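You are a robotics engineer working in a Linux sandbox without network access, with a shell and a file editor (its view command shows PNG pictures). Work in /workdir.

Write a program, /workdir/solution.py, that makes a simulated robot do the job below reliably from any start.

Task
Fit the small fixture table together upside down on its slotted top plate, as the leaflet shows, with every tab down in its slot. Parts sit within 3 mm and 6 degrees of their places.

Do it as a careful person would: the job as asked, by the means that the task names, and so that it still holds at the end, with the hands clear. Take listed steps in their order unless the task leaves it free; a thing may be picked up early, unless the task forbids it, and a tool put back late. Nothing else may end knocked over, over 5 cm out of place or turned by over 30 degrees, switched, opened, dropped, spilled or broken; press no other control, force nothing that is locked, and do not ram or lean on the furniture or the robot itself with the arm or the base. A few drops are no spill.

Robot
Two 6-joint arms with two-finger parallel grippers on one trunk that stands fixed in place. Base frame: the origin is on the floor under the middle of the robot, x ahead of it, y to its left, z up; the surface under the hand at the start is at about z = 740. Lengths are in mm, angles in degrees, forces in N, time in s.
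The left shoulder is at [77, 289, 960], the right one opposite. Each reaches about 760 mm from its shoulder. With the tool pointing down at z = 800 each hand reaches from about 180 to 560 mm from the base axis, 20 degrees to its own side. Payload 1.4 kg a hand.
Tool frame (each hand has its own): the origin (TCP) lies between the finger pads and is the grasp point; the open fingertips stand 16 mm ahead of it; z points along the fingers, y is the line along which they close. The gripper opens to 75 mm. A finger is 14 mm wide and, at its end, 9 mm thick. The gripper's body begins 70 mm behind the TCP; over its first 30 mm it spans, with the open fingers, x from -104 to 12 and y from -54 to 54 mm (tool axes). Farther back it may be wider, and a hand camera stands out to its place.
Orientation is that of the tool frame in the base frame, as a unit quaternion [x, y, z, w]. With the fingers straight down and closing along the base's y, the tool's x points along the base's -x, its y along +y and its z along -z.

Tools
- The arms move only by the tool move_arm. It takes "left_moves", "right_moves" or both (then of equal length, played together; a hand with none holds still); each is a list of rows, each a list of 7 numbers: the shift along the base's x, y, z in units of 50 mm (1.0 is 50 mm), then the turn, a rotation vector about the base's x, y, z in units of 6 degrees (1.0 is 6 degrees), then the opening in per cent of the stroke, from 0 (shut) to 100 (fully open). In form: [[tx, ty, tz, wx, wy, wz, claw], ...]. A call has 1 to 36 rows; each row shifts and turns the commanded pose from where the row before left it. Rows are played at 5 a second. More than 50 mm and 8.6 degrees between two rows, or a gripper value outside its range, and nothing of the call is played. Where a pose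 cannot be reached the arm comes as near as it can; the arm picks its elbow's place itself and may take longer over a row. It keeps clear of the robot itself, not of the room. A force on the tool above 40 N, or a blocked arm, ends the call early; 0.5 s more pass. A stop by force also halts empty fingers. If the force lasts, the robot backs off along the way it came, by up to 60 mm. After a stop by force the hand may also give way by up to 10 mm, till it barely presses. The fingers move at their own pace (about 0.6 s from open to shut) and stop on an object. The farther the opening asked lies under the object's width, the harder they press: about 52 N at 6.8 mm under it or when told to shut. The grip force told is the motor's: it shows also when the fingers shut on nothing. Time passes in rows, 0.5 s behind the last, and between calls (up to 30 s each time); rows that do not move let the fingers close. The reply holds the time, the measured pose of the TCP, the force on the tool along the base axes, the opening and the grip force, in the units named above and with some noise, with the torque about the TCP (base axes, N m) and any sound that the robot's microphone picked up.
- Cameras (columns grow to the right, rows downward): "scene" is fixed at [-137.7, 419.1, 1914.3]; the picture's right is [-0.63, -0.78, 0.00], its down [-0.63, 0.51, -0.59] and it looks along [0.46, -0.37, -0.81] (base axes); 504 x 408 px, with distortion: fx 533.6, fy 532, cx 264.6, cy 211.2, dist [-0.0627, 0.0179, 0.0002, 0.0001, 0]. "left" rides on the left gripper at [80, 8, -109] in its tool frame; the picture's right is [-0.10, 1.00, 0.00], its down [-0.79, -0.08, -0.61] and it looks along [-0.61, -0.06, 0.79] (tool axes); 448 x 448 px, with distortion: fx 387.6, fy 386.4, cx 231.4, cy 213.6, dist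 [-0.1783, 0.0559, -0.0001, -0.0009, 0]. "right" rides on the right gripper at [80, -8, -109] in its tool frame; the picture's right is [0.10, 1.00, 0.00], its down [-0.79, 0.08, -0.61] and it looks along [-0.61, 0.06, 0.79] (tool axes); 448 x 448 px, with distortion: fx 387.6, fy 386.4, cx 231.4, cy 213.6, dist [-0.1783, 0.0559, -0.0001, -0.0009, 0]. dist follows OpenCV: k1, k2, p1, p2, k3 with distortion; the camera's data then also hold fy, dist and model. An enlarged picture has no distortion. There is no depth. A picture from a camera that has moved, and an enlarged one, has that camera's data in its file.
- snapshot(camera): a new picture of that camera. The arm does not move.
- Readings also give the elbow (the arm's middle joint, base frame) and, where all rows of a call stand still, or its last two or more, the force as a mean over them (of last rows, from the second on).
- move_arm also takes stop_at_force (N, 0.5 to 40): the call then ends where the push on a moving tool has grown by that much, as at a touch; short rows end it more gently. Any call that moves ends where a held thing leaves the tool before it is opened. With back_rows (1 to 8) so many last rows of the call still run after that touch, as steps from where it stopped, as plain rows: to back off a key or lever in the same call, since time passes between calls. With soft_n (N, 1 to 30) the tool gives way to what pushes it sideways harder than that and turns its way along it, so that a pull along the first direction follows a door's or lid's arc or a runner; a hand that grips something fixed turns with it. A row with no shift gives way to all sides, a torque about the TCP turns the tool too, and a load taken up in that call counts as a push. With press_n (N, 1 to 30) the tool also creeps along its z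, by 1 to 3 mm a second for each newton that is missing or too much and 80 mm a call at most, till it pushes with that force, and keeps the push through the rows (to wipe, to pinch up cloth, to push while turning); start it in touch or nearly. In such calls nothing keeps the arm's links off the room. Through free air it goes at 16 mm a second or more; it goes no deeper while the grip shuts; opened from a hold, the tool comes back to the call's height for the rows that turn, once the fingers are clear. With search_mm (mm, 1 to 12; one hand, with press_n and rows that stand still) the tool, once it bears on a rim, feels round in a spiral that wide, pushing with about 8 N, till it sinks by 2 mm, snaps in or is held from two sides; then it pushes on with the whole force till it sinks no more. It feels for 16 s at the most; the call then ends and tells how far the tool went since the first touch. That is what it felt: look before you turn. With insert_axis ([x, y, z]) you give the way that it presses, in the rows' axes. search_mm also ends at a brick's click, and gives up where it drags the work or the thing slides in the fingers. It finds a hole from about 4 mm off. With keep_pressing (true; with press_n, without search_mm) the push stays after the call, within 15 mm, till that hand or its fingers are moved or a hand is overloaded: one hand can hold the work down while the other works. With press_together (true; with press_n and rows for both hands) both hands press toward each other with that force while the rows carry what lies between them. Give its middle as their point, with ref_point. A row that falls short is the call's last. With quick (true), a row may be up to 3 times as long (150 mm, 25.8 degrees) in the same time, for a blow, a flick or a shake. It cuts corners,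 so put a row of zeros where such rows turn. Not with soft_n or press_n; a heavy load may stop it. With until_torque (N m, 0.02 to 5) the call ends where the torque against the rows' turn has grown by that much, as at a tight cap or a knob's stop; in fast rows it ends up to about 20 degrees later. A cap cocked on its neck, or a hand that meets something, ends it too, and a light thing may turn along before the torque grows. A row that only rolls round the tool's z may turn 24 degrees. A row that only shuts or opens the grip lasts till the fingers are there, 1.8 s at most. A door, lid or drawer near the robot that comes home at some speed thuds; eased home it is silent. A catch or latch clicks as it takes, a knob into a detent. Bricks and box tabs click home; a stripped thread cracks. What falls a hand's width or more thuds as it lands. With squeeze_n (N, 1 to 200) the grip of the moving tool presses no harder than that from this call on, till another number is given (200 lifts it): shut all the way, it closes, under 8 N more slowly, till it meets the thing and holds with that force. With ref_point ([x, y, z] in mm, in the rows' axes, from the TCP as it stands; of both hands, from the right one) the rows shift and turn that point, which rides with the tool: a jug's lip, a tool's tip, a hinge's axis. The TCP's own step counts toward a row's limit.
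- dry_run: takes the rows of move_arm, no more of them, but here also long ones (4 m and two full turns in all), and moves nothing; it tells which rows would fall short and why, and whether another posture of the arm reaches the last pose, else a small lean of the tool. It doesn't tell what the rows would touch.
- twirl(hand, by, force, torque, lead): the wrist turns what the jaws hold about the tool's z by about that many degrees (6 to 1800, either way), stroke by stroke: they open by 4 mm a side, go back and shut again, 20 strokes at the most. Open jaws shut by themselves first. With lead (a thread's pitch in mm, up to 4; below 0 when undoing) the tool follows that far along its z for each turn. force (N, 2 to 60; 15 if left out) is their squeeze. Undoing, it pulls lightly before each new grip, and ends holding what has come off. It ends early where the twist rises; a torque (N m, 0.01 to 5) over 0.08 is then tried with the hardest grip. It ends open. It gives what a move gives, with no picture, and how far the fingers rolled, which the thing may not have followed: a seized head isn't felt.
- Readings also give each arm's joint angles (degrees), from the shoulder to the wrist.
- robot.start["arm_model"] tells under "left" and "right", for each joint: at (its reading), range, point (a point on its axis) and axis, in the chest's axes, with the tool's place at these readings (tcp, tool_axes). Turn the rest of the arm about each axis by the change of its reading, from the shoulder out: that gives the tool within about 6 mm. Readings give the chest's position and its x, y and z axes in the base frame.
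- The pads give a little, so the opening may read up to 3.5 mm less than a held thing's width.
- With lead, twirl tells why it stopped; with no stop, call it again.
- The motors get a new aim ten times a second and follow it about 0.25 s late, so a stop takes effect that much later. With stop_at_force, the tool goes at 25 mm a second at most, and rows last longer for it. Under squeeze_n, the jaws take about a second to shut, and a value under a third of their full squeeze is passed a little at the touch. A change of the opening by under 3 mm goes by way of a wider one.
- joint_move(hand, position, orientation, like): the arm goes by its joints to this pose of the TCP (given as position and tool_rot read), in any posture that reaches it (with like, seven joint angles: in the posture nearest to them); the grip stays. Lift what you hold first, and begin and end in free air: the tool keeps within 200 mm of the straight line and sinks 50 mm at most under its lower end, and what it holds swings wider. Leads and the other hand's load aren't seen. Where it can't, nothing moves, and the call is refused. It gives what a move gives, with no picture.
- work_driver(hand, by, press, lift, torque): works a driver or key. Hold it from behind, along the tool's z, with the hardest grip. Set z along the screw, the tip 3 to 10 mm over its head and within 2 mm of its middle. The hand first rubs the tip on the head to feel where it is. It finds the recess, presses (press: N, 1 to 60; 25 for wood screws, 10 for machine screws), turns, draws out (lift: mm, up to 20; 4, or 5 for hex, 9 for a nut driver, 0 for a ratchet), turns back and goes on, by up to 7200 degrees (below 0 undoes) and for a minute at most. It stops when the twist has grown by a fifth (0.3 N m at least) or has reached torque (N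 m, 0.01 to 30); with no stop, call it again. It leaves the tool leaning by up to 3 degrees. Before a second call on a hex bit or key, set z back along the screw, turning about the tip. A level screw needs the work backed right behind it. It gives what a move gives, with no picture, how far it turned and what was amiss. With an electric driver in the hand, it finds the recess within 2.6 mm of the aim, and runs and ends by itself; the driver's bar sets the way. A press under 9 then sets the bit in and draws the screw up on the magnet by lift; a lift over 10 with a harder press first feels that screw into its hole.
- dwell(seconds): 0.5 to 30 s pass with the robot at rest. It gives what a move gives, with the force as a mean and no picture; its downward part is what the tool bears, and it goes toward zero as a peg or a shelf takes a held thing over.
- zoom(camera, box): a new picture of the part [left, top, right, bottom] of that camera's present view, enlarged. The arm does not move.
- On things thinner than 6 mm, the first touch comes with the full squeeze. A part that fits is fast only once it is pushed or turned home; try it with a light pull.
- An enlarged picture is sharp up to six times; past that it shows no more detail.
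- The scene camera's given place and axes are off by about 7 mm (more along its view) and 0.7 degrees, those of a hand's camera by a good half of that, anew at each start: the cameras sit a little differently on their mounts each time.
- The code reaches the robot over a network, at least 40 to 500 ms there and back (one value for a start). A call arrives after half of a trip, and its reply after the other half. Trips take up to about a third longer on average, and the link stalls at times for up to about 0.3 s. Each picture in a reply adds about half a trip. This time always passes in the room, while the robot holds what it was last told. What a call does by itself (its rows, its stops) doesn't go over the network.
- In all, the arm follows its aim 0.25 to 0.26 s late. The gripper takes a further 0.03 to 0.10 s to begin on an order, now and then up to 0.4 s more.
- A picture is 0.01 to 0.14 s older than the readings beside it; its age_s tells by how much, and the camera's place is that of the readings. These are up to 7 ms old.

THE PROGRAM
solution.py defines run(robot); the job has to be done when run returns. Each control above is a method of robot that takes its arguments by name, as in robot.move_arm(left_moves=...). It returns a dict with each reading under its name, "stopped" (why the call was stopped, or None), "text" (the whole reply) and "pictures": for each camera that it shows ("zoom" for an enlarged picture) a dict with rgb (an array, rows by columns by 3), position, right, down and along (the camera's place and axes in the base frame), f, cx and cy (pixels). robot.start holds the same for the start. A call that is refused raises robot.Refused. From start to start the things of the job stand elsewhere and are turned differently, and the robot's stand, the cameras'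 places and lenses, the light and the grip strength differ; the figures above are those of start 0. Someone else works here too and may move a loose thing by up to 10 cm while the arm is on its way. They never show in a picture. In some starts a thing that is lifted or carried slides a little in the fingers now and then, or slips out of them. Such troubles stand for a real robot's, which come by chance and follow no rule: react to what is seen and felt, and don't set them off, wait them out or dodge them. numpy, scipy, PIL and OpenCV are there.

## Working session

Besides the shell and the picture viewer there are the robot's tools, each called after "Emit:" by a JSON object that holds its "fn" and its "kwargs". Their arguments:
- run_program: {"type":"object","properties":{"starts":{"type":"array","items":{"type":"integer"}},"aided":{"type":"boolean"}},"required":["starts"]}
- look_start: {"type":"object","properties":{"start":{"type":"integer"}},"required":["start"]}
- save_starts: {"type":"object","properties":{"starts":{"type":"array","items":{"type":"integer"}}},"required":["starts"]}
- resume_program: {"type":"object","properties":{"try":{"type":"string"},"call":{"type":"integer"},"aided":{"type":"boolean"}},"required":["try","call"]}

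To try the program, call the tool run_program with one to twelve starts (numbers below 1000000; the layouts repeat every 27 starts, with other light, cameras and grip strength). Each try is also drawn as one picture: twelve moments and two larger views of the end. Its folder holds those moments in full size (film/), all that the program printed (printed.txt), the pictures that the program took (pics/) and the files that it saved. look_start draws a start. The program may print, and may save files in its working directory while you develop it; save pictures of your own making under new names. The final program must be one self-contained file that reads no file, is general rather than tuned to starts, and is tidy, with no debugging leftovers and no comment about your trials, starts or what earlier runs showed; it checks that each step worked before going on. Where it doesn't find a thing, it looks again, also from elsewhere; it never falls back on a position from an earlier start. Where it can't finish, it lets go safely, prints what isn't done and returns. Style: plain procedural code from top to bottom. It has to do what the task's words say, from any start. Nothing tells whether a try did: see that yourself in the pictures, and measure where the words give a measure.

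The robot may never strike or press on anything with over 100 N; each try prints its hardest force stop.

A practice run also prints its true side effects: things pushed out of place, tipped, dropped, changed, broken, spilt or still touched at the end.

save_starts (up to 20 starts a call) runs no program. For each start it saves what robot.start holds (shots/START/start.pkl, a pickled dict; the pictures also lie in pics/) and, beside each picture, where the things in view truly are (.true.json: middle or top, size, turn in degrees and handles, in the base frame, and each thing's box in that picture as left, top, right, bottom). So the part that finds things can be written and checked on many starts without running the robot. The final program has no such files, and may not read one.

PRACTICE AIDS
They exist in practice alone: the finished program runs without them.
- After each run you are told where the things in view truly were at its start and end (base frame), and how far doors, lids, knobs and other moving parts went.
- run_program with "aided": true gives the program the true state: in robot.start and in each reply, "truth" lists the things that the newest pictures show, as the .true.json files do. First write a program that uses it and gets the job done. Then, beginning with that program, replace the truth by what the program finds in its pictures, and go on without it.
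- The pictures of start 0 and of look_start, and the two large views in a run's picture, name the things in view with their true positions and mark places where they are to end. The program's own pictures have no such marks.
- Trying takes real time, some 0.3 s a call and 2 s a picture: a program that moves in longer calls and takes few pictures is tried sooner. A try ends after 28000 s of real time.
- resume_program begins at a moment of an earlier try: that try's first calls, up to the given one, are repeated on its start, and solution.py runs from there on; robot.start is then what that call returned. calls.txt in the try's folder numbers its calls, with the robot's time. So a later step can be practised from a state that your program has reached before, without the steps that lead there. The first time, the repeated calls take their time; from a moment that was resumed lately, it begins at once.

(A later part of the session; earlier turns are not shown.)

```bash
cd /workdir; cat src/10_base.py src/20_vision.py; cat dev/x_full.py dev/mk.sh dev/hooks.py
```

```text
import itertools
import re

import cv2
import numpy as np
from scipy.ndimage import gaussian_filter1d, map_coordinates
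from scipy.optimize import least_squares, linear_sum_assignment
from scipy.spatial.transform import Rotation

# ---------------------------------------------------------------- the kit (mm)
# Plate frame: origin in the middle of its upper face, y along its long side.
# Sheet frame: origin in the middle of the upper edge, x along the sheet, z up.
# Leg frame: origin in the middle of the upper rim.
BENCH = 740.0
PLATE = (170.0, 250.0, 6.0)
THICK, BODY, TAB, SLOT = 4.8, 35.5, 5.5, 5.2
RACK_TOP, GROOVE = BENCH + 47.5, 13.5  # the upper edge of a sheet in its rack, and how deep it stands in it
LEG, LEG_HIGH, LEG_WALL = 32.0, 90.0, 2.5
RIB_X, APRON_X, END_Y = 38.65, 76.06, 116.11
CROSS_Y = (-78.67, -26.22, 26.22, 78.67)
CELL_X, CELL_Y, HOLE_Y, HOLE_R = 57.35, 97.39, 52.45, 8.05
SHEETS = {
    "long rib": dict(length=227.0, tab_at=HOLE_Y, tab=22.0, notches=CROSS_Y,
                     places=[(x, 0.0, 90.0) for x in (-RIB_X, RIB_X)]),
    "cross rib": dict(length=147.0, tab_at=CELL_X, tab=16.0, notches=(),
                      places=[(0.0, y, 0.0) for y in CROSS_Y]),
    "long apron": dict(length=227.0, tab_at=HOLE_Y, tab=30.0, notches=(),
                       places=[(x, 0.0, 90.0) for x in (-APRON_X, APRON_X)]),
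    "short apron": dict(length=157.0, tab_at=24.05, tab=24.0, notches=(),
                        places=[(0.0, y, 0.0) for y in (-END_Y, END_Y)]),
}
HOLES = np.array([(x, y) for x in (-CELL_X, 0, CELL_X) for y in (-HOLE_Y, 0, HOLE_Y)]
                 + [(0, -CELL_Y), (0, CELL_Y)])
KINDS = [*SHEETS, "leg"]  # in the leaflet's order
MASS = {"long rib": 0.3, "cross rib": 0.2, "long apron": 0.29, "short apron": 0.21, "leg": 0.2}

HANDS = ("left", "right")
WIDE_OPEN = 75.0
JOINTS = [0, 1, 3, 4, 5, 6]
STIFFNESS = np.array([80.0, 80.0, 80.0, 10.0, 10.0, 10.0])  # of the joints, N m / rad
BENT = 44.0  # an elbow that is straighter than this has to move slowly for the readings to hold
# Ways to grip: how far the hand leans over the part, and how far from its middle it holds it.
GRIPS = [(tilt, 0.0) for tilt in (5, 12, 20, 28, 35, 42, 48)]
LONG_GRIPS = GRIPS[:5] + [(tilt, HOLE_Y) for tilt in (20, 28, 35, 42, 48)]
LYING_GRIP = (-50, 0.0)  # for a leg that lies: the hand leans back once the leg stands
PINCH_AT = 55.0  # how far from its middle a sheet that lies is taken
HAND_OVER = np.array([385.0, 195.0, 940.0])  # where the left hand takes a sheet from the right one
TRAVEL_HEIGHT = BENCH + 125.0
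STAND = (180.0, 470.0, 872.0)  # the front, side and top of the room that a hand can't enter
# Sections of a finger: tool z, its x from and to, and its thickness.
FINGER = np.array([(-62, -103, 7, 29), (-45, -80, 7, 24), (-25, -52, 6, 15), (-10, -35, 6, 9), (0, -24, 6, 7), (16, -7, 6, 3)])
FINGERTIPS = np.array([(6.0, -39.0, 16.0), (6.0, 39.0, 16.0)])


class Mishap(Exception):
    """A step did not go as it should."""


# ---------------------------------------------------------------- poses
def turn(x):
    """Pose from a shift (mm) and a rotation vector (degrees)."""
    T = np.eye(4)
    T[:3, :3] = cv2.Rodrigues(np.radians(np.array(x[3:6], float)))[0]
    T[:3, 3] = x[:3]
    return T


def shift(x, y, z, yaw=0.0):
    return turn([x, y, z, 0, 0, yaw])


def twist(T):
    """Shift and rotation vector of a pose."""
    return np.r_[T[:3, 3], Rotation.from_matrix(T[:3, :3]).as_rotvec(degrees=True)]


def inv(T):
    out = np.eye(4)
    out[:3, :3] = T[:3, :3].T
    out[:3, 3] = -T[:3, :3].T @ T[:3, 3]
    return out


def carry(T, points):
    return np.asarray(points, float) @ T[:3, :3].T + T[:3, 3]


def yaw_of(T):
    return np.degrees(np.arctan2(T[1, 0], T[0, 0]))


def level(T, z):
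    """The pose T set upright at the height z."""
    return shift(T[0, 3], T[1, 3], z, yaw_of(T))


def grid(*sides, step=7.0):
    """Points that fill a box given by the two ends of each of its sides."""
    ticks = [np.linspace(a, b, int(np.ceil((b - a) / step)) + 1) for a, b in sides]
    return np.stack(np.meshgrid(*ticks), -1).reshape(-1, 3)


def frame(axes, origin):
    T = np.eye(4)
    u, _, vt = np.linalg.svd(np.column_stack(axes))
    T[:3, :3] = u @ vt
    T[:3, 3] = origin
    return T


def tool_pose(x, y, z, yaw=0.0, tilt=0.0):
    """Fingers down, leaning by tilt towards the heading yaw; they close across it."""
    return shift(x, y, z, yaw) @ turn([0, 0, 0, 0, 180 - tilt, 0])


def read_pose(reply, side):
    T = np.eye(4)
    T[:3, :3] = Rotation.from_quat(reply[side + "_tool_rot"]).as_matrix()
    T[:3, 3] = reply[side + "_position"]
    return T


def camera_pose(pic):
    return frame([pic["right"], pic["down"], pic["along"]], pic["position"])


# ---------------------------------------------------------------- arm model
# Unknown errors of an arm: joint zeros, give of the joints under load, place of the arm's base,
# seat of the camera. The numbers are how large each is expected to be (degrees and mm).
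ERROR_SPREAD = np.r_[[2.5] * 6, [1.5] * 4, 5, 5, 3, 0.5, 0.5, 0.5, 2.5, 2.5, 5.5, 0.3, 0.3, 0.3]


def make_arm(start, side):
    model, chest = start["arm_model"][side], np.array(start["chest position"])
    axes = np.array(model["axis"])[JOINTS]
    pose = read_pose(start, side)
    arm = dict(side=side, at=np.array(model["at"])[JOINTS], range=np.array(model["range"])[JOINTS],
               points=np.array(model["point"])[JOINTS] + chest,
               axes=axes / np.linalg.norm(axes, axis=1)[:, None],
               home=frame(model["tool_axes"], model["tcp"] + chest),
               mount=inv(pose) @ camera_pose(start["pictures"][side]),
               opening=WIDE_OPEN, errors=np.zeros(len(ERROR_SPREAD)), sights=[], tips=None, held=None, parked=False)
    arm["aim"] = inverse(arm, pose)
    return arm


def forward(arm, q):
    """Tool pose as read, and a point and the axis of each joint, at the joint angles q."""
    M, points, axes = np.eye(4), [], []
    for p, w, angle in zip(arm["points"], arm["axes"], np.radians(q - arm["at"])):
        points.append(M[:3, :3] @ p + M[:3, 3])
        axes.append(M[:3, :3] @ w)
        E = np.eye(4)
        E[:3, :3] = cv2.Rodrigues(w * angle)[0]
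        E[:3, 3] = p - E[:3, :3] @ p
        M = M @ E
    return M @ arm["home"], np.array(points), np.array(axes)


def inverse(arm, T):
    """Joint angles at which the tool is read at T, with the elbow up, or None."""
    heading, sign = bearing(arm, carry(T, [-44, 0, -200])), arm["axes"][0][2]
    roll = (heading - yaw_of(T)) % 360 - 180
    q = np.array([sign * heading, 45, 65, 65, 90, sign * np.clip(roll, -115, 115)])
    for _ in range(20):
        F, points, axes = forward(arm, q)
        miss = np.r_[T[:3, 3] - F[:3, 3], 200 * cv2.Rodrigues(T[:3, :3] @ F[:3, :3].T)[0][:, 0]]
        if np.abs(miss).max() < 0.02:
            return q
        J = np.vstack([np.cross(axes, F[:3, 3] - points).T, 200 * axes.T])
        step = np.degrees(np.linalg.solve(J.T @ J + 25 * np.eye(6), J.T @ miss))
        q = q + step * min(1, 20 / np.abs(step).max())
        q[2] = max(q[2], 15)
    return None


def bearing(arm, point):
    """The heading from the arm's base to a point."""
    way = np.asarray(point)[:2] - arm["points"][0][:2]
    return np.degrees(np.arctan2(way[1], way[0]))


def joint_load(arm, q):
    """How much the hand and what it holds weigh on the four middle joints."""
    T, points, axes = forward(arm, q)
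    mass = MASS[arm["held"]["kind"]] if arm["held"] else 0.0
    levers = [np.cross(carry(T, c) - points, [0, 0, -1]) for c in ([-44, 0, -120], [0, 0, 10])]
    return ((levers[0] + 0.25 * mass * levers[1]) * axes).sum(1)[1:5] / 400


def model_pose(arm, q, load, errors):
    give = np.r_[0, (errors[6:10] + [0.5, 2, 2, 0.5]) * load, 0]
    base = shift(*arm["points"][0])
    return base @ turn(errors[10:16]) @ inv(base) @ forward(arm, q + errors[:6] + give)[0]


def true_pose(arm, q):
    """Where the tool truly is when its joints read q."""
    return model_pose(arm, q, joint_load(arm, q), arm["errors"])


def true_mount(arm):
    return arm["mount"] @ turn(arm["errors"][16:])


def joints_for(arm, T):
    """What the joints have to read for the tool to be truly at T, or None."""
    q = inverse(arm, shift(*(20 * (arm["points"][1] - T[:3, 3]) / np.linalg.norm(arm["points"][1] - T[:3, 3]))) @ T)
    for _ in range(3):
        if q is not None:
            q = inverse(arm, forward(arm, q)[0] @ inv(true_pose(arm, q)) @ T)
    return q


def off_stand(T):
    """How far the camera and the fingers are, at the tool pose T, from the room that the robot keeps for its stand."""
    x, y, z = carry(T, [(87, 0, -119), (0, 45, -30), (0, -45, -30)]).T
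    return np.max([x - STAND[0], np.abs(y) - STAND[1], z - STAND[2]], 0).min()


def slack(arm, q):
    """How far the arm is from its limits (degrees or mm): the joints' ends, a stretched elbow, the robot itself."""
    if q is None:
        return -99.0
    low = np.maximum(arm["range"][:, 0], [-180, -180, 25, -180, -180, -180])
    T, points, _ = forward(arm, q)
    shoulder = np.linalg.norm(carry(T, [90, 0, -120]) - points[1]) - 74
    return min((q - low).min(), (arm["range"][:, 1] - q).min(), shoulder, off_stand(T))


def at_ease(arm, T):
    """Whether the arm holds the tool pose T with room to spare and a well bent elbow."""
    q = joints_for(arm, T)
    return slack(arm, q) > 4 and q[2] > BENT - 5


# ---------------------------------------------------------------- pictures
def project(pic, points):
    """Pixels of points given in the camera's frame."""
    depth = np.maximum(points[..., 2], 1.0)
    x, y = np.clip(points[..., 0] / depth, -1.3, 1.3), np.clip(points[..., 1] / depth, -1.3, 1.3)
    k1, k2, p1, p2, k3 = pic.get("dist", np.zeros(5))
    r2 = x * x + y * y
    gain = 1 + r2 * (k1 + r2 * (k2 + r2 * k3))
    u = x * gain + 2 * p1 * x * y + p2 * (r2 + 2 * x * x)
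    v = y * gain + 2 * p2 * x * y + p1 * (r2 + 2 * y * y)
    return np.stack([pic["f"] * u + pic["cx"], pic.get("fy", pic["f"]) * v + pic["cy"]], -1)


def rays(pic, pixels):
    """Directions, in the camera's frame, in which these pixels look."""
    K = np.array([[pic["f"], 0, pic["cx"]], [0, pic.get("fy", pic["f"]), pic["cy"]], [0, 0, 1]])
    flat = cv2.undistortPoints(np.array(pixels, float).reshape(-1, 1, 2), K, np.array(pic.get("dist", np.zeros(5))))
    return np.c_[flat[:, 0], np.ones(len(flat))]


def on_plane(pic, camera, pixels, z):
    """Points at the height z that these pixels show."""
    way = rays(pic, pixels) @ camera[:3, :3].T
    return camera[:3, 3] + way * ((z - camera[2, 3]) / np.minimum(way[:, 2], -1e-3))[:, None]


def sample(image, pixels, order=1):
    return map_coordinates(image, [pixels[..., 1], pixels[..., 0]], order=order, mode="nearest")


def gripper_mask(arm, pic, opening):
    """The pixels that the gripper hides from its own camera."""
    mask = np.zeros(pic["rgb"].shape[:2], np.uint8)
    to_camera = inv(true_mount(arm))
    solids = [[(x, y, z) for x in (-20, 8) for y in np.linspace(-1, 1, 8) * max(54, opening / 2 + 30) for z in (-61, -85)]]
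    for s in (-1, 1):
        for low, high in zip(FINGER[:-1], FINGER[1:]):
            solids.append([(x, s * (opening / 2 + y), z) for z, back, front, thick in (low, high)
                           for x in (back, front) for y in (0, thick)])
    for corners in solids:
        pixels = project(pic, carry(to_camera, corners))
        cv2.fillConvexPoly(mask, cv2.convexHull(pixels.round().astype(np.int32)), 1)
    return cv2.dilate(mask, np.ones((9, 9), np.uint8)) > 0


def prepare(pic, arm, opening):
    """Adds the smoothed colours, their gradients and the gripper's mask to a picture."""
    colours = cv2.GaussianBlur(np.sqrt(pic["rgb"].astype(np.float32) + 10), (0, 0), 0.7) * 20
    pic["colours"] = np.moveaxis(colours, 2, 0)
    soft = cv2.GaussianBlur(colours, (0, 0), 1.3)
    gx, gy = cv2.Sobel(soft, -1, 1, 0) / 8, cv2.Sobel(soft, -1, 0, 1) / 8
    pic["slopes"] = np.dstack([gx[..., 0], gy[..., 0], (gx * gx).mean(2), (gx * gy).mean(2), (gy * gy).mean(2)])
    pic["hidden"] = gripper_mask(arm, pic, opening) if arm else np.zeros(colours.shape[:2], bool)
    return pic


# ---------------------------------------------------------------- edge models
# An edge model has a row for each point on an edge: the point, the edge's direction, the way
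# across it, and 1 where the picture is known to get brighter that way (else 0).
def line(a, b, across, step, signed=0):
    a, b = np.array(a, float), np.array(b, float)
    length = np.linalg.norm(b - a)
    count = max(2, int(round(length / step)))
    share = (np.arange(count) + 0.5) / count
    return np.c_[a + share[:, None] * (b - a), np.tile(np.r_[(b - a) / length, across, signed], (count, 1))]


def rectangle(x, y, z, long_x, long_y, step, outward=1, signed=0, trim=0.8):
    a, b, rows = long_x / 2, long_y / 2, []
    for s in (-1, 1):
        rows.append(line((x + s * a, y - b + trim, z), (x + s * a, y + b - trim, z), (s * outward, 0, 0), step, signed))
        rows.append(line((x - a + trim, y + s * b, z), (x + a - trim, y + s * b, z), (0, s * outward, 0), step, signed))
    return np.vstack(rows)


def moved(T, model):
    return np.c_[carry(T, model[:, :3]), model[:, 3:6] @ T[:3, :3].T, model[:, 6:9] @ T[:3, :3].T, model[:, 9]]


def plate_model():
    rows = [rectangle(0, 0, 0, *PLATE[:2], 9, outward=-1, signed=1)]
    for sheet in SHEETS.values():
        for x, y, yaw in sheet["places"]:
            for s in (-1, 1):
                slot = rectangle(s * sheet["tab_at"], 0, 0, sheet["tab"] + 0.4, SLOT, 5, signed=1, trim=1.2)
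                rows.append(moved(shift(x, y, 0, yaw), slot))
    for x, y in HOLES:
        for angle in np.arange(12) * np.pi / 6:
            c, s = np.cos(angle), np.sin(angle)
            rows.append([[x + HOLE_R * c, y + HOLE_R * s, 0, -s, c, 0, c, s, 0, 1]])
    return np.vstack(rows)


PLATE_MODEL = plate_model()


def top_model(kind, step=4):
    """The outline of a part's upper face."""
    if kind == "leg":
        return np.vstack([rectangle(0, 0, 0, LEG, LEG, step / 2, outward=-1, trim=3.5),
                          rectangle(0, 0, 0, LEG - 2 * LEG_WALL, LEG - 2 * LEG_WALL, step / 2, signed=1, trim=2)])
    sheet = SHEETS[kind]
    cuts = [-sheet["length"] / 2] + [x + s * (SLOT / 2 + 1.0) for x in sheet["notches"] for s in (-1, 1)]
    cuts.append(sheet["length"] / 2)
    return np.vstack([rectangle((a + b) / 2, 0, 0, b - a, 4.6 if sheet["notches"] else 5.1, step, outward=-1, trim=1.0)
                      for a, b in zip(cuts[::2], cuts[1::2])])


def box_of(kind, T):
    """A part as a box: the pose of its middle and its half sizes."""
    size = (LEG, LEG, LEG_HIGH) if kind == "leg" else (SHEETS[kind]["length"], THICK, BODY)
    return T @ shift(0, 0, -size[2] / 2), np.array(size) / 2


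def unblocked(points, eye, boxes, margin=1.2):
    """Which points the eye sees past these boxes."""
    free = np.ones(len(points), bool)
    for T, half in boxes:
        a, b = carry(inv(T), points), carry(inv(T), eye)
        with np.errstate(divide="ignore", invalid="ignore"):
            t = (np.array([-1, 1])[:, None, None] * (half + margin) - a) / (b - a)
        free &= np.maximum(t.min(0).max(1), 0) > np.minimum(t.max(0).min(1), 1)
    return free


def in_sight(pic, pixels, border=4):
    rows, columns = pic["hidden"].shape
    inside = (pixels >= border).all(-1) & (pixels < [columns - border, rows - border]).all(-1)
    return inside & ~sample(pic["hidden"], pixels, 0)


def edge_pixels(pic, T, model):
    """Pixels of a model at the pose T (camera frame), the normals there, and how the pixels follow the pose."""
    points = model[:, :3]
    pixels = project(pic, carry(T, points))
    along = project(pic, carry(T, points + 0.1 * model[:, 3:6])) - pixels
    normal = along[:, ::-1] * [1, -1] / (np.linalg.norm(along, axis=1)[:, None] + 1e-9)
    across = project(pic, carry(T, points + 0.1 * model[:, 6:9])) - pixels
    normal *= np.where((across * normal).sum(1) < 0, -1, 1)[:, None]
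    follow = np.stack([project(pic, carry(T @ turn(0.01 * e), points)) - pixels for e in np.eye(6)], 2) / 0.01
    return pixels, normal, follow


def search(pic, T, model, spans):
    """Tries shifts and turns of the model about its origin; spans holds the values for each of the six."""
    pixels, normal, follow = edge_pixels(pic, T, model)
    tries = np.array(list(itertools.product(*spans)), np.float32)
    nx, ny = normal.T.astype(np.float32)
    rows, columns = pic["hidden"].shape
    slopes = np.where(pic["hidden"][..., None], 0, pic["slopes"])
    slopes[[0, -1]] = slopes[:, [0, -1]] = 0
    scores = []
    for chunk in np.array_split(tries, len(tries) // 500 + 1):
        u = np.clip(pixels[:, 0] + chunk @ follow[:, 0].T + 0.5, 0, columns - 1).astype(int)
        v = np.clip(pixels[:, 1] + chunk @ follow[:, 1].T + 0.5, 0, rows - 1).astype(int)
        g = slopes[v, u]
        either = np.sqrt(np.maximum(g[..., 2] * nx * nx + 2 * g[..., 3] * nx * ny + g[..., 4] * ny * ny, 0))
        sideways = np.sqrt(np.maximum(g[..., 2] + g[..., 4] - either ** 2, 0))
        strength = np.where(model[:, 9] > 0, g[..., 0] * nx + g[..., 1] * ny, either)
        scores.append(np.sqrt(np.clip(strength - sideways, 0, 16)).sum(1))
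    return T @ turn(tries[np.concatenate(scores).argmax()])


def find_edges(pic, pixels, normal, signed, reach):
    """How far along each normal the nearest clear edge lies, and whether there is one."""
    steps = np.arange(-reach - 1, reach + 1.01, 0.5)
    spots = pixels[:, None] + steps[None, :, None] * normal[:, None]
    along = normal[:, None, ::-1] * [1, -1]
    profile = np.array([sample(c, spots - along) + sample(c, spots + along) for c in pic["colours"]]) / 2
    slope = 2 * gaussian_filter1d(profile, 1.0, axis=2, order=1, mode="nearest")
    strength = np.where(signed[:, None] > 0, slope[0], np.sqrt((slope ** 2).mean(0)))
    peaks = (strength[:, 1:-1] >= strength[:, :-2]) & (strength[:, 1:-1] > strength[:, 2:]) & (strength[:, 1:-1] > 2.5)
    merit = peaks * np.sqrt(np.abs(strength[:, 1:-1])) * np.exp(-(steps[1:-1] / reach) ** 2)
    k, i = merit.argmax(1) + 1, np.arange(len(pixels))
    a, b, c = strength[i, k - 1], strength[i, k], strength[i, k + 1]
    return steps[k] + 0.25 * (a - c) / np.minimum(a - 2 * b + c, -1e-6), merit.max(1) > 0


def refine(pic, T, model, prior, spread, reaches=(4, 3, 2, 2)):
    """Pulls the pose T (camera frame) onto the picture's edges, kept near prior by spread.

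    Returns the pose, the share of the model's visible points that lie on an edge, their number,
    and how uncertain each of the pose's six numbers is left."""
    weights = np.diag(1 / np.array(spread, float) ** 2)
    for reach in reaches:
        pixels, normal, follow = edge_pixels(pic, T, model)
        seen = in_sight(pic, pixels)
        if seen.sum() < 4:
            return prior, 0.0, 0, np.array(spread, float)
        miss, found = find_edges(pic, pixels[seen], normal[seen], model[seen, 9], reach)
        J = np.einsum("ij,ijk->ik", normal[seen], follow[seen])
        x, back = np.zeros(6), twist(inv(T) @ prior)
        for scale in (reach / 2, reach / 4, 0.5, 0.5):
            w = found / (1 + ((miss - J @ x) / scale) ** 2) / 0.8 ** 2
            H = J.T @ (w[:, None] * J) + weights
            x = np.linalg.solve(H, J.T @ (w * miss) + weights @ back)
        T = T @ turn(x)
    good = found & (np.abs(miss - J @ x) < 1.0)
    return T, good.mean(), int(good.sum()), np.sqrt(np.diag(np.linalg.inv(H)))


def span(reach, step):
    return np.arange(-reach, reach + step / 2, step) if reach else [0.0]
def run(robot):
    job=new_job(Counting(robot))
    try: work(job)
    finally:
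        save(job); dump()
cat /workdir/src/[1-8]*.py /workdir/dev/hooks.py /tmp/x.py > /workdir/solution.py


# ======== dev hooks
import pickle,time
np.set_printoptions(precision=2,suppress=True,linewidth=170)
LOG=[]; _LOGF=open('log.txt','w')
def say(*a): print(*a,file=_LOGF,flush=True)
def things(r):
    th=r.get('truth') or []; return th['things'] if isinstance(th,dict) else th
_look=look
def look(job,arm):
    pic=_look(job,arm); pic['side']=arm['side']; pic['n']=len(LOG); pic['t']=job['reply']['t']; pic['opening']=opening_now(job,arm)
    LOG.append(dict({k:v for k,v in pic.items() if k not in('colours','slopes','hidden')},errors=arm['errors'].copy(),held=arm['held'] and dict(arm['held'])))
    return pic
def save(job,name='state'):
    pickle.dump({k:v for k,v in job.items() if k not in('robot','reply','pics')},open(name+'.pkl','wb'))
def dump(): pickle.dump(LOG,open('log.pkl','wb'))
def load(robot,f):
    job=pickle.load(open(f,'rb')); job.update(robot=robot,reply=robot.start); return job
def NOTE(job,tag,pic,T,model,*a):
    say('%6.1f'%job['reply']['t'],tag,('#%d'%pic['n'] if pic else ''),*[np.round(x,1) if isinstance(x,np.ndarray) else x for x in a])
    if pic is not None: LOG[pic['n']].setdefault('marks',[]).append((tag,project(pic,carry(T,model[:,:3]))))
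NCALL=[0]
class Counting:
    def __init__(s,r): s.r=r; s.start=r.start; s.Refused=r.Refused
    def __getattr__(s,k):
        def f(**o): NCALL[0]+=1; return getattr(s.r,k)(**o)
        return f
_carry_out=carry_out
def carry_out(job,move):
    os.makedirs('states',exist_ok=True); save(job,'states/%d'%NCALL[0]); say('---- call',NCALL[0]); return _carry_out(job,move)
import os
```

```bash
cd /workdir; cat src/25_find.py src/27_lying.py src/30_motion.py
```

```text
# ---------------------------------------------------------------- finding things
def lay_flat(pic, z, step, channel):
    """One colour of a picture laid on the level z (rows along y), what of it is seen, and its first corner."""
    camera = pic["camera"]
    spots = on_plane(pic, camera, np.mgrid[0:449:16, 0:449:16].reshape(2, -1).T, z)
    spots = spots[np.linalg.norm(spots - camera[:3, 3], axis=1) < 620]
    low, high = spots.min(0)[:2], spots.max(0)[:2]
    y, x = np.mgrid[low[1]:high[1]:step, low[0]:high[0]:step]
    pixels = project(pic, carry(inv(camera), np.dstack([x, y, np.full_like(x, z)])))
    values = cv2.remap(pic["colours"][channel], pixels.astype(np.float32), None, cv2.INTER_LINEAR,
                       borderMode=cv2.BORDER_REPLICATE)
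    return values, in_sight(pic, pixels), low


def band_pass(image, seen, fine, coarse):
    weight = seen.astype(np.float32)
    near, far = (cv2.GaussianBlur(image * weight, (0, 0), s) / (cv2.GaussianBlur(weight, (0, 0), s) + 1e-3)
                 for s in (fine, coarse))
    return (near - far) * weight


def plate_pattern(yaw, step, size):
    """The plate seen from above: 1 on the steel, 0 in its openings and around it."""
    y, x = (np.mgrid[:3 * size, :3 * size] - (3 * size - 1) / 2) * step / 3
    c, s = np.cos(np.radians(yaw)), np.sin(np.radians(yaw))
    x, y = np.abs(c * x + s * y), np.abs(c * y - s * x)
    steel = (x < PLATE[0] / 2) & (y < PLATE[1] / 2)
    for a, b in HOLES[(HOLES >= 0).all(1)]:
        steel &= np.hypot(x - a, y - b) > HOLE_R
    for sheet in SHEETS.values():
        for a, b, turned in sheet["places"]:
            along, across = (y, x - a) if turned else (x, y - b)
            steel &= (np.abs(along - sheet["tab_at"]) > sheet["tab"] / 2) | (np.abs(across) > SLOT / 2)
    return cv2.resize(steel.astype(np.float32), (size, size), interpolation=cv2.INTER_AREA)


def find_plate(pic):
    """The plate's pose in the camera's frame, or None."""
    step, size = 2.5, 131
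    red, seen, low = lay_flat(pic, BENCH + PLATE[2], step, 0)
    marks = np.pad(np.tanh(band_pass(red, seen, 1, 4) / 12), size // 2)
    pattern, guesses = band_pass(plate_pattern(0, step, size), np.ones((size, size)), 1.3, 4), []
    for yaw, scale in itertools.product(range(0, 180, 4), (0.94, 1, 1.06)):
        turned = cv2.warpAffine(pattern, cv2.getRotationMatrix2D((size // 2, size // 2), -yaw, scale), (size, size))
        _, score, _, at = cv2.minMaxLoc(cv2.matchTemplate(marks, turned, cv2.TM_CCORR))
        guesses.append((score / scale, yaw, scale, at))
    for _, yaw, scale, at in sorted(guesses, reverse=True)[:6]:
        T = inv(pic["camera"]) @ shift(*(low + step * np.array(at)), BENCH + PLATE[2], yaw)
        T[:3, 3] /= scale
        T = search(pic, T, PLATE_MODEL[::2], [span(3, 1.5), span(3, 1.5), span(8, 8), span(4, 4), span(4, 4), span(2, 2)])
        T, share, count, _ = refine(pic, T, PLATE_MODEL, T, [20, 20, 20, 5, 5, 5], (6, 5, 4, 3, 2, 2))
        if share > 0.7 and count > 130:
            return T
    return None


def find_fingertips(arm, pics):
    """Directions in which the camera sees the open fingers' tips; the fingers stay dark in all pictures."""
    bright, tips = cv2.GaussianBlur(np.max([pic["rgb"].max(2) for pic in pics], 0), (0, 0), 0.7), []
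    expected = project(pics[0], carry(inv(arm["mount"]), FINGERTIPS))
    for u, v in expected.round().astype(int) - 40:
        patch = bright[v:v + 111, u:u + 81]
        dark = patch < 0.6 * np.percentile(patch, 6) + 0.4 * np.percentile(patch[:12], 10)
        labels = cv2.connectedComponents(cv2.morphologyEx(np.uint8(dark), cv2.MORPH_OPEN, np.ones((3, 3))))[1]
        finger = labels == np.bincount(labels[-1], dark[-1]).argmax()
        row = finger.any(1).argmax()
        if not 0 < row < 85 or finger[row + 2].sum() > 14:
            return None
        tips.append((u + np.flatnonzero(finger[row + 2]).mean(), v + row - 0.5))
    apart = np.diff(tips, axis=0) - np.diff(expected, axis=0)
    return rays(pics[0], tips)[:, :2] if (np.abs(apart) < [28, 7]).all() else None


def peaks(score, least, apart):
    """Rows and columns of the highest places of a map, best first."""
    tops = (score > least) & (score == cv2.dilate(score, np.ones(apart, np.uint8)))
    return sorted(zip(*np.nonzero(tops)), key=lambda at: -score[at])


def fit_top(pic, kind, T, reach, boxes=(), height=1.5):
    """Fits a part's upper face near the pose T. Returns its pose and the share of its outline that was met."""
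    model = top_model(kind)
    model = model[unblocked(carry(T, model[:, :3]), pic["camera"][:3, 3], boxes)]
    prior = inv(pic["camera"]) @ T
    if in_sight(pic, project(pic, carry(prior, model[:, :3]))).sum() < 0.5 * len(top_model(kind)):
        return None, 0.0
    if kind == "leg":
        spans, spread = [span(reach, 1), span(reach, 1), [0], [0], [0], span(6, 3)], [5, 5, height, 0.3, 0.3, 10]
    else:
        spans, spread = [[0], span(reach, 0.5), [0], [0], [0], span(1.5, 0.5)], [3, 5, height, 0.2, 0.3, 3]
    seen, share, _, _ = refine(pic, search(pic, prior, model, spans), model, prior, spread, (2, 2, 2))
    return pic["camera"] @ seen, share


def leg_guesses(pic):
    """Places where a picture shows something like the bright rim and the dark mouth of a leg."""
    step, size = 1.6, 25
    blue, seen, low = lay_flat(pic, BENCH + LEG_HIGH, step, 2)
    blue = np.log(cv2.GaussianBlur(blue, (0, 0), 0.6))
    y, x = (np.mgrid[:size, :size] - size // 2) * step
    yaws, scores = range(0, 90, 10), []
    for yaw in np.radians(yaws):
        sides = []
        for angle in yaw + np.arange(4) * np.pi / 2:
            out, along = x * np.cos(angle) + y * np.sin(angle), y * np.cos(angle) - x * np.sin(angle)
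            rim, mouth = ((np.abs(out - at) < 1.3) & (np.abs(along) < at - 2) for at in (LEG / 2 - 1.2, LEG / 2 - 6.5))
            sides.append(cv2.filter2D(blue, -1, np.float32(rim / rim.sum() - mouth / mouth.sum())))
        scores.append(np.min(sides, 0))
    best = np.max(scores, 0) * cv2.erode(seen.astype(np.uint8), np.ones((17, 17), np.uint8), borderValue=0)
    return [(best[at], shift(*(low + step * np.array(at[::-1])), BENCH + LEG_HIGH, yaws[np.argmax(scores, 0)[at]]))
            for at in peaks(best, 0.16, (17, 17))[:8]]


def leg_is_plain(pic, T):
    """Whether the picture shows an even, dark body under the rim at T."""
    eye = carry(inv(T), pic["camera"][:3, 3])
    axis = np.abs(eye[:2]).argmax()
    face = grid((np.sign(eye[axis]) * LEG / 2,) * 2, (-9, 9), (-70, -12), step=4)[:, [axis, 1 - axis, 2]]
    pixels = project(pic, carry(inv(pic["camera"]) @ T, face))
    red = sample(pic["colours"][0], pixels[in_sight(pic, pixels)])
    return len(red) < 10 or np.percentile(red, 80) < 1.16 * np.percentile(red, 20)


def nearest_views(pics, point, count):
    """The pictures that show a point from nearest."""
    seeing = [pic for pic in pics if in_sight(pic, project(pic, carry(inv(pic["camera"]), [point])), 10)[0]]
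    return sorted(seeing, key=lambda pic: np.linalg.norm(pic["camera"][:3, 3] - point))[:count]


def find_legs(pics):
    """The poses of the legs that stand on the bench in these pictures, the surest first."""
    legs = []
    guesses = [guess for pic in pics for guess in leg_guesses(pic) if leg_is_plain(pic, guess[1])]
    for _, T in sorted(guesses, key=lambda guess: -guess[0]):
        if all(np.linalg.norm(T[:2, 3] - leg[:2, 3]) > LEG - 4 for leg in legs):
            boxes = [box_of("leg", leg) for leg in legs]
            fits = [fit_top(pic, "leg", T, 5, boxes) for pic in nearest_views(pics, T[:3, 3], 3)]
            fits = sorted([fit for fit in fits if fit[0] is not None], key=lambda fit: -fit[1])
            if fits and fits[0][1] > 0.6 and np.mean([fit[1] for fit in fits]) > 0.5:
                legs.append(level(fits[0][0], BENCH + LEG_HIGH))
    return legs


def ridge(image, step):
    """By what share a strip as wide as a sheet, running along the rows, outshines both its sides."""
    middle, apart = cv2.blur(image, (3, 2 * int(1.5 / step) + 1)), int(round(6 / step))
    return 1 - np.maximum(np.roll(middle, apart, 0), np.roll(middle, -apart, 0)) / np.maximum(middle, 1)


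def sheet_guesses(pic):
    """Places where a picture shows a long bright strip at the height of a sheet in its rack."""
    step = 2.0
    blue, seen, low = lay_flat(pic, RACK_TOP, step, 2)
    size, guesses = int(np.hypot(*blue.shape)), []
    seen = cv2.erode(seen.astype(np.uint8), np.ones((7, 7), np.uint8), borderValue=0)
    for yaw in range(-88, 90, 4):
        A = cv2.getRotationMatrix2D((blue.shape[1] / 2, blue.shape[0] / 2), yaw, 1)
        A[:, 2] += (size - np.array(blue.shape[::-1])) / 2
        strips = np.clip(ridge(cv2.warpAffine(blue, A, (size, size)), step), -0.05, 0.25)
        score = cv2.blur(strips * cv2.warpAffine(seen, A, (size, size)), (int(80 / step), 1))
        for row, column in peaks(score, 0.13, (7, 61)):
            spot = cv2.invertAffineTransform(A) @ [column, row, 1]
            guesses.append((score[row, column], shift(*(low + step * spot), RACK_TOP, yaw)))
    return guesses


def strip_profile(pic, T, boxes):
    """The bright strip near the pose T: its pose, and its brightness along it (NaN where it can't be told)."""
    across, along = np.mgrid[-20:21, -240:241]
    points = carry(T, np.dstack([along, across, 0 * along]))
    pixels = project(pic, carry(inv(pic["camera"]), points))
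    seen = in_sight(pic, pixels[20]) & (np.linalg.norm(points[20] - pic["camera"][:3, 3], axis=1) < 700)
    seen &= unblocked(points[20], pic["camera"][:3, 3], boxes, 5)
    core = seen & (np.abs(along[0]) < 60)
    if core.sum() < 50:
        return None, None
    patch = sample(pic["colours"][2], pixels)
    strips, columns = np.clip(ridge(patch, 1), -0.05, 0.4), np.arange(481)
    lines = list(itertools.product(span(6, 0.5), span(0.05, 0.005)))
    rows = np.array([20 + offset + slope * along[0] for offset, slope in lines])
    scores = map_coordinates(strips, [rows, columns + 0 * rows], order=1)
    best = (np.maximum(scores, 0) * seen * np.exp(-(along[0] / 120) ** 2)).sum(1).argmax()
    red, blue = (map_coordinates(image, [rows[best], columns], order=1) for image in (sample(pic["colours"][0], pixels), patch))
    if np.median(scores[best][core]) < 0.16 or np.median((blue / red)[core]) < 0.815:  # wood is not grey
        return None, np.where(seen, 0.0, np.nan)
    middle, left, right = (np.mean([map_coordinates(patch, [rows[best] + side + d, columns], order=1, mode="nearest")
                                    for d in (-1, 0, 1)], 0) for side in (0, -6, 6))
    top = np.percentile(middle[core], 60)
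    seen &= np.minimum(left, right) < 0.9 * top
    return T @ shift(0, lines[best][0], 0, np.degrees(lines[best][1])), np.where(seen, np.minimum(middle / top, 1.08), np.nan)


def sheet_scores(profile):
    """How well each kind of sheet, with its middle at each place, explains a strip's brightness."""
    scores = []
    for sheet in SHEETS.values():
        half = sheet["length"] / 2
        score = np.convolve(np.nan_to_num(np.clip(profile - 0.85, -0.2, 0.05)), np.ones(int(sheet["length"])), "same") / 25
        for s in (-1, 1):
            inside, outside = (np.mean([np.roll(profile, -int(s * (half + side * d))) for d in (1.5, 2.5, 3.5, 4.5)], 0)
                               for side in (-1, 1))
            score += np.nan_to_num(np.minimum(inside - outside, 0.2))
        for x in sheet["notches"]:
            notch, beside = (np.mean([np.roll(profile, -int(round(x + d))) for d in ds], 0)
                             for ds in ((-2, -1, 0, 1, 2), (-10, -8, 8, 10)))
            score += np.nan_to_num(np.minimum(beside - notch, 0.15) - 0.03)
        scores.append(score)
    return cv2.blur(np.array(scores), (3, 1))


def find_sheets(pics, boxes):
    """The sheets that stand in their racks in these pictures: for each, its score and pose as each kind."""
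    sheets, tried = [], []
    for _, T in sorted([guess for pic in pics for guess in sheet_guesses(pic)], key=lambda guess: -guess[0]):
        if any((np.abs(carry(inv(other), T[:3, 3])[:2]) < [reach, 22]).all() for other, reach in tried):
            continue
        views = [(np.linalg.norm(pic["camera"][:3, 3] - T[:3, 3]), *strip_profile(pic, T, boxes))
                 for pic in nearest_views(pics, T[:3, 3], 4)]
        views = [view for view in views if view[2] is not None]
        good = [view for view in views if view[1] is not None]
        tried.append((T, 40))
        if good and 2 * len(good) >= len(views) + (len(views) == 2):
            scores = sum(sheet_scores(profile) / distance ** 3 for distance, _, profile in good)
            scores = scores[:, 150:331] / sum(1 / view[0] ** 3 for view in good)
            if scores.max() > 0.2:
                sheets.append({kind: (row.max(), good[0][1] @ shift(row.argmax() - 90, 0, 0)) for kind, row in zip(SHEETS, scores)})
                kind = list(SHEETS)[scores.max(1).argmax()]
                tried.append((sheets[-1][kind][1], SHEETS[kind]["length"] / 2 + 40))
    return sheets


def sort_sheets(sheets, kinds, known, missed):
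    """Gives these kinds to the sheets that suit them best. Returns the kinds and poses of those that were found.

    A sheet is more likely of a kind that is known to stand there, and less likely where one was missed."""
    scores = np.zeros((len(sheets), len(SHEETS)))
    for (i, sheet), (j, kind) in itertools.product(enumerate(sheets), enumerate(SHEETS)):
        score, T = sheet[kind]
        gone = any(gap([place], [box_of(kind, T)]) < 8 for _, place in missed)
        stood = any(part["kind"] == kind and np.linalg.norm(part["pose"][:3, 3] - T[:3, 3]) < 15 for part in known)
        scores[i, j] = score + 0.3 * stood - 0.15 * gone
    columns = [list(SHEETS).index(kind) for kind in kinds]
    return [(kinds[j], sheets[i][kinds[j]][1]) for i, j in zip(*linear_sum_assignment(-scores[:, columns]))
            if scores[i, columns[j]] > max(0.2, scores[i].max() - 0.15)]


def place_sheet(pic, kind, expected, boxes):
    """The pose of a sheet that is expected in its rack, or None if the picture doesn't show it there."""
    T, profile = strip_profile(pic, expected, boxes)
    if T is None:
        return None
    scores = dict(zip(SHEETS, sheet_scores(profile)[:, 222:259]))
    if scores[kind].max() < max(0.2, np.max(list(scores.values())) - 0.15):
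        return None
    return T @ shift(scores[kind].argmax() - 18, 0, 0)


# ---------------------------------------------------------------- finding fallen parts
# A part that lies is placed by its upper face: origin in its middle, x along the part, z up.
def lying(kind):
    """The pose of a lying part in the frame of its upper face."""
    if kind == "leg":
        return turn([-LEG_HIGH / 2, 0, -LEG / 2, 0, -90, 0])
    return turn([0, -BODY / 2, -THICK / 2, 90, 0, 0])


def face_model(kind):
    """The outline of a lying part's upper face; the ends count twice."""
    if kind == "leg":
        model = rectangle(0, 0, 0, LEG_HIGH, LEG - 2, 3, trim=2)
    else:
        sheet = SHEETS[kind]
        model = rectangle(0, 0, 0, sheet["length"], BODY, 3)
        model[:, 1] += TAB * (model[:, 7] > 0) * (np.abs(np.abs(model[:, 0]) - sheet["tab_at"]) < sheet["tab"] / 2)
    return np.vstack([model, model[model[:, 6] != 0]])


def face_points(kind):
    """Points well inside a lying part's upper face."""
    long, wide = face_model(kind)[:, :2].min(0) + 6
    return grid((long, -long), (wide, -wide), (0, 0), step=4)


def not_steel(red, green, blue):
    """Where the colours are those of wood or of the bench."""
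    return (blue < 0.8 * red) | (green > 1.08 * np.maximum(red, blue))


def face_guesses(pic, kind, near, reach):
    """Places near a point, at its height, where a picture shows something like a lying part: even steel in its outline."""
    step, model, inside = 3.0, face_model(kind), face_points(kind)
    (red, seen, low), (green, _, _), (blue, _, _) = (lay_flat(pic, near[2], step, channel) for channel in range(3))
    edges = sum((cv2.Sobel(c, -1, 1, 0) + 1j * cv2.Sobel(c, -1, 0, 1)) ** 2 for c in (red, green, blue)) / 192
    edges *= cv2.erode(np.uint8(seen), np.ones((3, 3))) / (np.abs(edges) + 16)
    marks = np.float32(np.dstack([edges.real, edges.imag, np.maximum(np.abs(edges), seen & not_steel(red, green, blue))]))
    half, guesses = int(model[:, 0].max() / step) + 4, []
    marks = np.pad(cv2.GaussianBlur(marks, (0, 0), 0.5), [(half, half), (half, half), (0, 0)])
    wanted = cv2.circle(np.zeros(red.shape, np.uint8), np.rint((near[:2] - low) / step).astype(int).tolist(), int(reach / step), 1, -1)
    for yaw in range(0, 180 if kind == "leg" else 360, 4):
        T, pattern = shift(0, 0, 0, yaw), np.zeros((2 * half + 1, 2 * half + 1, 3), np.float32)
        across = moved(T, model)[:, 6:8] @ [1, 1j]
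        for channel, (points, values) in enumerate([(model, (across ** 2).real), (model, (across ** 2).imag), (inside, -1)]):
            u, v = np.rint(carry(T, points[:, :3])[:, :2].T / step + half).astype(int)
            np.add.at(pattern[..., channel], (v, u), values / len(points))
        _, score, _, at = cv2.minMaxLoc(cv2.matchTemplate(marks, pattern, cv2.TM_CCORR), wanted)
        guesses.append((score, shift(*(low + step * np.array(at)), near[2], yaw)))
    return [T for _, T in sorted(guesses, key=lambda guess: -guess[0])[:4]]


def fit_face(pic, kind, T, boxes, slant):
    """Fits a part's face near the pose T and about as slanted. Returns its pose and how well it shows, from 0 to 1."""
    whole, inside, prior = face_model(kind), face_points(kind), inv(pic["camera"]) @ T
    model = whole[unblocked(carry(T, whole[:, :3]), pic["camera"][:3, 3], boxes, -1)]
    if in_sight(pic, project(pic, carry(prior, model[:, :3]))).sum() < 0.55 * len(whole):
        return T, 0.0
    prior = search(pic, prior, model[::2], [span(8, 1), span(6, 1), span(8, 4), [0], [0], span(3, 1)])
    seen = refine(pic, prior, model, prior, [5, 5, 6, slant, slant, 3], (3, 2, 2))[0]
    pixels, normal, _ = edge_pixels(pic, seen, model)
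    miss, found = find_edges(pic, pixels, normal, model[:, 9], 2)
    met, shown = found & (np.abs(miss) < 1), in_sight(pic, pixels)
    sides = [model[:, 6] < 0, model[:, 6] > 0, model[:, 7] < 0, model[:, 7] > 0, model[:, 1] > BODY / 2 + 1]
    shares = [((met & shown & side).sum() + 1) / ((shown & side).sum() + 2) for side in sides[:4 if kind == "leg" else 5]]
    pixels = project(pic, carry(seen, inside))
    pixels = pixels[in_sight(pic, pixels)]
    rough = sample(pic["slopes"][..., 2] + pic["slopes"][..., 4], pixels) > 6
    even = 1 - np.mean(rough | not_steel(*(sample(colour, pixels) for colour in pic["colours"])))
    return pic["camera"] @ seen, np.prod(shares) ** (1 / len(shares)) * min(1, even / 0.7)


def best_face(pic, kind, guesses, boxes):
    """The best fit of a lying part's face to these guesses, and its score; a level one is preferred."""
    fits = [(*fit_face(pic, kind, T, boxes, slant), slant) for T in guesses for slant in (0.05, 4)]
    return max(fits, key=lambda fit: fit[1] - 0.04 * fit[2])[:2]


# ---------------------------------------------------------------- room for the hand
def hand_points(opening):
    """Points on the fingers, the gripper's body and the camera, in the tool's frame."""
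    points = [grid((-104, 12), (-54, 54), (-62, -62), step=12), grid((72, 102), (-21, 21), (-134, -104), step=10),
              grid((12, 72), (-8, 8), (-112, -112), step=12)]
    for z in np.linspace(FINGER[0, 0], FINGER[-1, 0], 20):
        back, front, thick = (np.interp(z, FINGER[:, 0], FINGER[:, i]) for i in (1, 2, 3))
        finger = grid((back, front), (opening / 2, opening / 2 + thick), (z, z))
        points += [finger, finger * [1, -1, 1]]
    return np.vstack(points)


def part_points(kind):
    """Points on a part, in its own frame."""
    if kind == "leg":
        return grid((-LEG / 2, LEG / 2), (-LEG / 2, LEG / 2), (-LEG_HIGH, 0), step=16)
    return grid((-SHEETS[kind]["length"] / 2, SHEETS[kind]["length"] / 2), (0, 0), (-BODY - TAB, 0), step=10)


def gap(points, boxes):
    """The least distance from the points to the boxes."""
    return min([np.linalg.norm(np.maximum(np.abs(carry(inv(T), points)) - half, 0), axis=1).min()
                for T, half in boxes] + [np.inf])


def in_hand(arm):
    """The held part's pose in the tool's frame."""
    return true_mount(arm) @ arm["held"]["seen"]


def way_up(arm, T, points):
    """Joint angles from the tool pose T straight up, till these points are above all things or the reach ends."""
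    way, missing = [], TRAVEL_HEIGHT - carry(T, points)[:, 2].min()
    for height in np.linspace(0, max(missing, 0), int(max(missing, 0) // 25) + 2 * (missing > 0) + (missing <= 0)):
        q = joints_for(arm, shift(0, 0, height) @ T)
        if way and (slack(arm, q) < 0 or height > 55 and (q[2] < BENT - 8 or q[3] > 83)):
            break
        way.append(q)
    return way


def lifted(arm, q, points):
    """The joint angles q with the shoulder raised till these points are above all things."""
    q = q.copy()
    while carry(true_pose(arm, q), points)[:, 2].min() < TRAVEL_HEIGHT - 2 and q[1] > -30:
        q[1], q[3] = q[1] - 1, max(q[3], min(q[3] + 1, 82))
    return q


# ---------------------------------------------------------------- moving
def play(job, arm, rows):
    """Plays rows of [shift in mm, turn in degrees] with the arm's present opening."""
    claw, shortfalls = min(100.0, 100 * arm["opening"] / WIDE_OPEN), 0
    rows = [[*map(float, np.array(row) / [50, 50, 50, 6, 6, 6]), float(claw)] for row in rows]
    while rows:
        reply = job["reply"] = job["robot"].move_arm(**{arm["side"] + "_moves": rows[:36]})
        short = re.search(r"\(row (\d+): .*short by", reply["text"])  # such a row ends its call
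        shortfalls += bool(short)
        if short: NOTE(job, "SHORT", None, None, None, reply["text"][short.start():short.end() + 25], len(rows), joints_now(job, arm))
        if reply["stopped"] or shortfalls > 2:
            arm["aim"] = joints_now(job, arm)
            raise Mishap(f"the {arm['side']} arm was stopped: {reply['stopped'] or 'out of reach'}")
        rows = rows[int(short[1]) if short else 36:]


def joints_now(job, arm):
    q = inverse(arm, read_pose(job["reply"], arm["side"]))
    return np.array(job["reply"][arm["side"] + "_joint angles"])[JOINTS] if q is None else q


def where(job, arm):
    """The tool's true pose now."""
    return true_pose(arm, joints_now(job, arm))


def opening_now(job, arm):
    return job["reply"][arm["side"] + "_gripper_width"]


def step_between(A, B):
    return np.r_[B[:3, 3] - A[:3, 3], twist(B @ inv(A))[3:]]


def steer(job, arm, keys, rest=0, speed=40):
    """Takes the joints' aim through the keys: joint angles, each with the least number of rows to spend on it."""
    rows, last = [], forward(arm, arm["aim"])[0]
    for q, count in keys:
        start = arm["aim"]
        count = max(count, int(abs(min(q[2], BENT) - min(start[2], BENT)) / 1.3))
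        while True:
            poses = [last] + [forward(arm, start + (q - start) * (i + 1) / count)[0] for i in range(count)]
            steps = np.array([step_between(A, B) for A, B in zip(poses, poses[1:])])
            if (np.linalg.norm(steps.reshape(-1, 2, 3), axis=2) <= [speed, 8.4]).all():
                break
            count += 1
        rows += list(steps)
        arm["aim"], last = q, poses[-1]
    play(job, arm, rows + [np.zeros(6)] * rest)


def loaded(arm, q, force=(0, 0, 0), at=(0, 0, 0), torque=(0, 0, 0)):
    """The aim at which the soft joints rest at q, carry the held part and push with a force at a point of it."""
    T, points, axes = forward(arm, q)
    part, mass = (T @ in_hand(arm), MASS[arm["held"]["kind"]]) if arm["held"] else (T, 0.0)
    torques = axes @ torque
    for point, push in (((0, 0, -18), (0, 0, 9.81 * mass)), (at, force)):
        torques = torques + np.cross(axes, (carry(part, point) - points) / 1000) @ push
    return q + np.degrees(torques / STIFFNESS)


def aim_for(arm, T, **push):
    q = joints_for(arm, T)
    if slack(arm, q) < -3:
        raise Mishap(f"a pose is out of the {arm['side']} arm's reach")
    return loaded(arm, q, **push)


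def settle(job, arm, T, gain=0.6):
    """Learns from an arm that rests in free air how far its aim has to lead for the tool to be at T."""
    arm["aim"] = arm["aim"] - gain * (joints_for(arm, T) - joints_now(job, arm))


def travel(job, arm, T, opening=None):
    """Up, across above all things, and straight down to the tool pose T; the fingers take a new opening up there."""
    opening = arm["opening"] if opening is None else opening
    points = hand_points(max(opening, opening_now(job, arm)))[::3]
    if arm["held"]:
        points = np.vstack([points, carry(in_hand(arm), part_points(arm["held"]["kind"]))])
    aim_for(arm, T)
    up, down = way_up(arm, where(job, arm), points), way_up(arm, T, points)[::-1]
    up[0] = joints_now(job, arm)
    count = int(np.abs(down[0] - up[-1]).max() // 7) + 2
    across = [lifted(arm, q, points) for q in np.linspace(up[-1], down[0], count)]
    keys = [(loaded(arm, q), 1) for q in up[1:] + across + down]
    if arm["held"]:
        keys[0], keys[-1] = (keys[0][0], 3), (keys[-1][0], 3)
    if opening != arm["opening"] and len(up) > 1:
        steer(job, arm, keys[:len(up)])
        keys = keys[len(up):]
    arm["opening"] = opening
    steer(job, arm, keys, rest=1 if down[-1][2] > BENT else 6)
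    if np.abs(step_between(T, where(job, arm)) / [1, 1, 1, .4, .4, .4]).max() > 12: NOTE(job, "LAG", None, None, None, step_between(T, where(job, arm)))
    if (np.abs(step_between(T, where(job, arm))) > np.repeat([35, 12], 3)).any():
        arm["aim"] = joints_now(job, arm)
        raise Mishap(f"the {arm['side']} arm did not get to its place")
    settle(job, arm, T)


def set_claw(job, arm, opening):
    arm["opening"] = opening
    play(job, arm, [np.zeros(6)])


def outward(arm):
    return 1 if arm["side"] == "left" else -1


def fan_pose(arm, heading, radius, z, tilt):
    """A tool pose at this distance from the arm's base, facing away from it; the heading counts outward."""
    return shift(*arm["points"][0][:2], 0, outward(arm) * heading) @ tool_pose(radius, 0, z, 0, tilt)


def park(job, arm):
    if not arm["parked"]:
        travel(job, arm, fan_pose(arm, 40, 260, 980, 0))
    arm["parked"] = True


def take_turn(job, arm):
    """Gets the other arm out of this one's way."""
    for other in job["arms"]:
        if other is not arm:
            park(job, other)
    arm["parked"] = False


def look(job, arm):
    """A picture from the hand, with the joints' readings and the camera's pose by the arm's model."""
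    pic = job["robot"].snapshot(camera=arm["side"])["pictures"][arm["side"]]
    prepare(pic, arm, opening_now(job, arm))
    pic["side"], pic["joints"] = arm["side"], inverse(arm, camera_pose(pic) @ inv(arm["mount"]))
    if pic["joints"] is None:
        pic["joints"] = joints_now(job, arm)
    pic["camera"] = true_pose(arm, pic["joints"]) @ true_mount(arm)
    return pic
```

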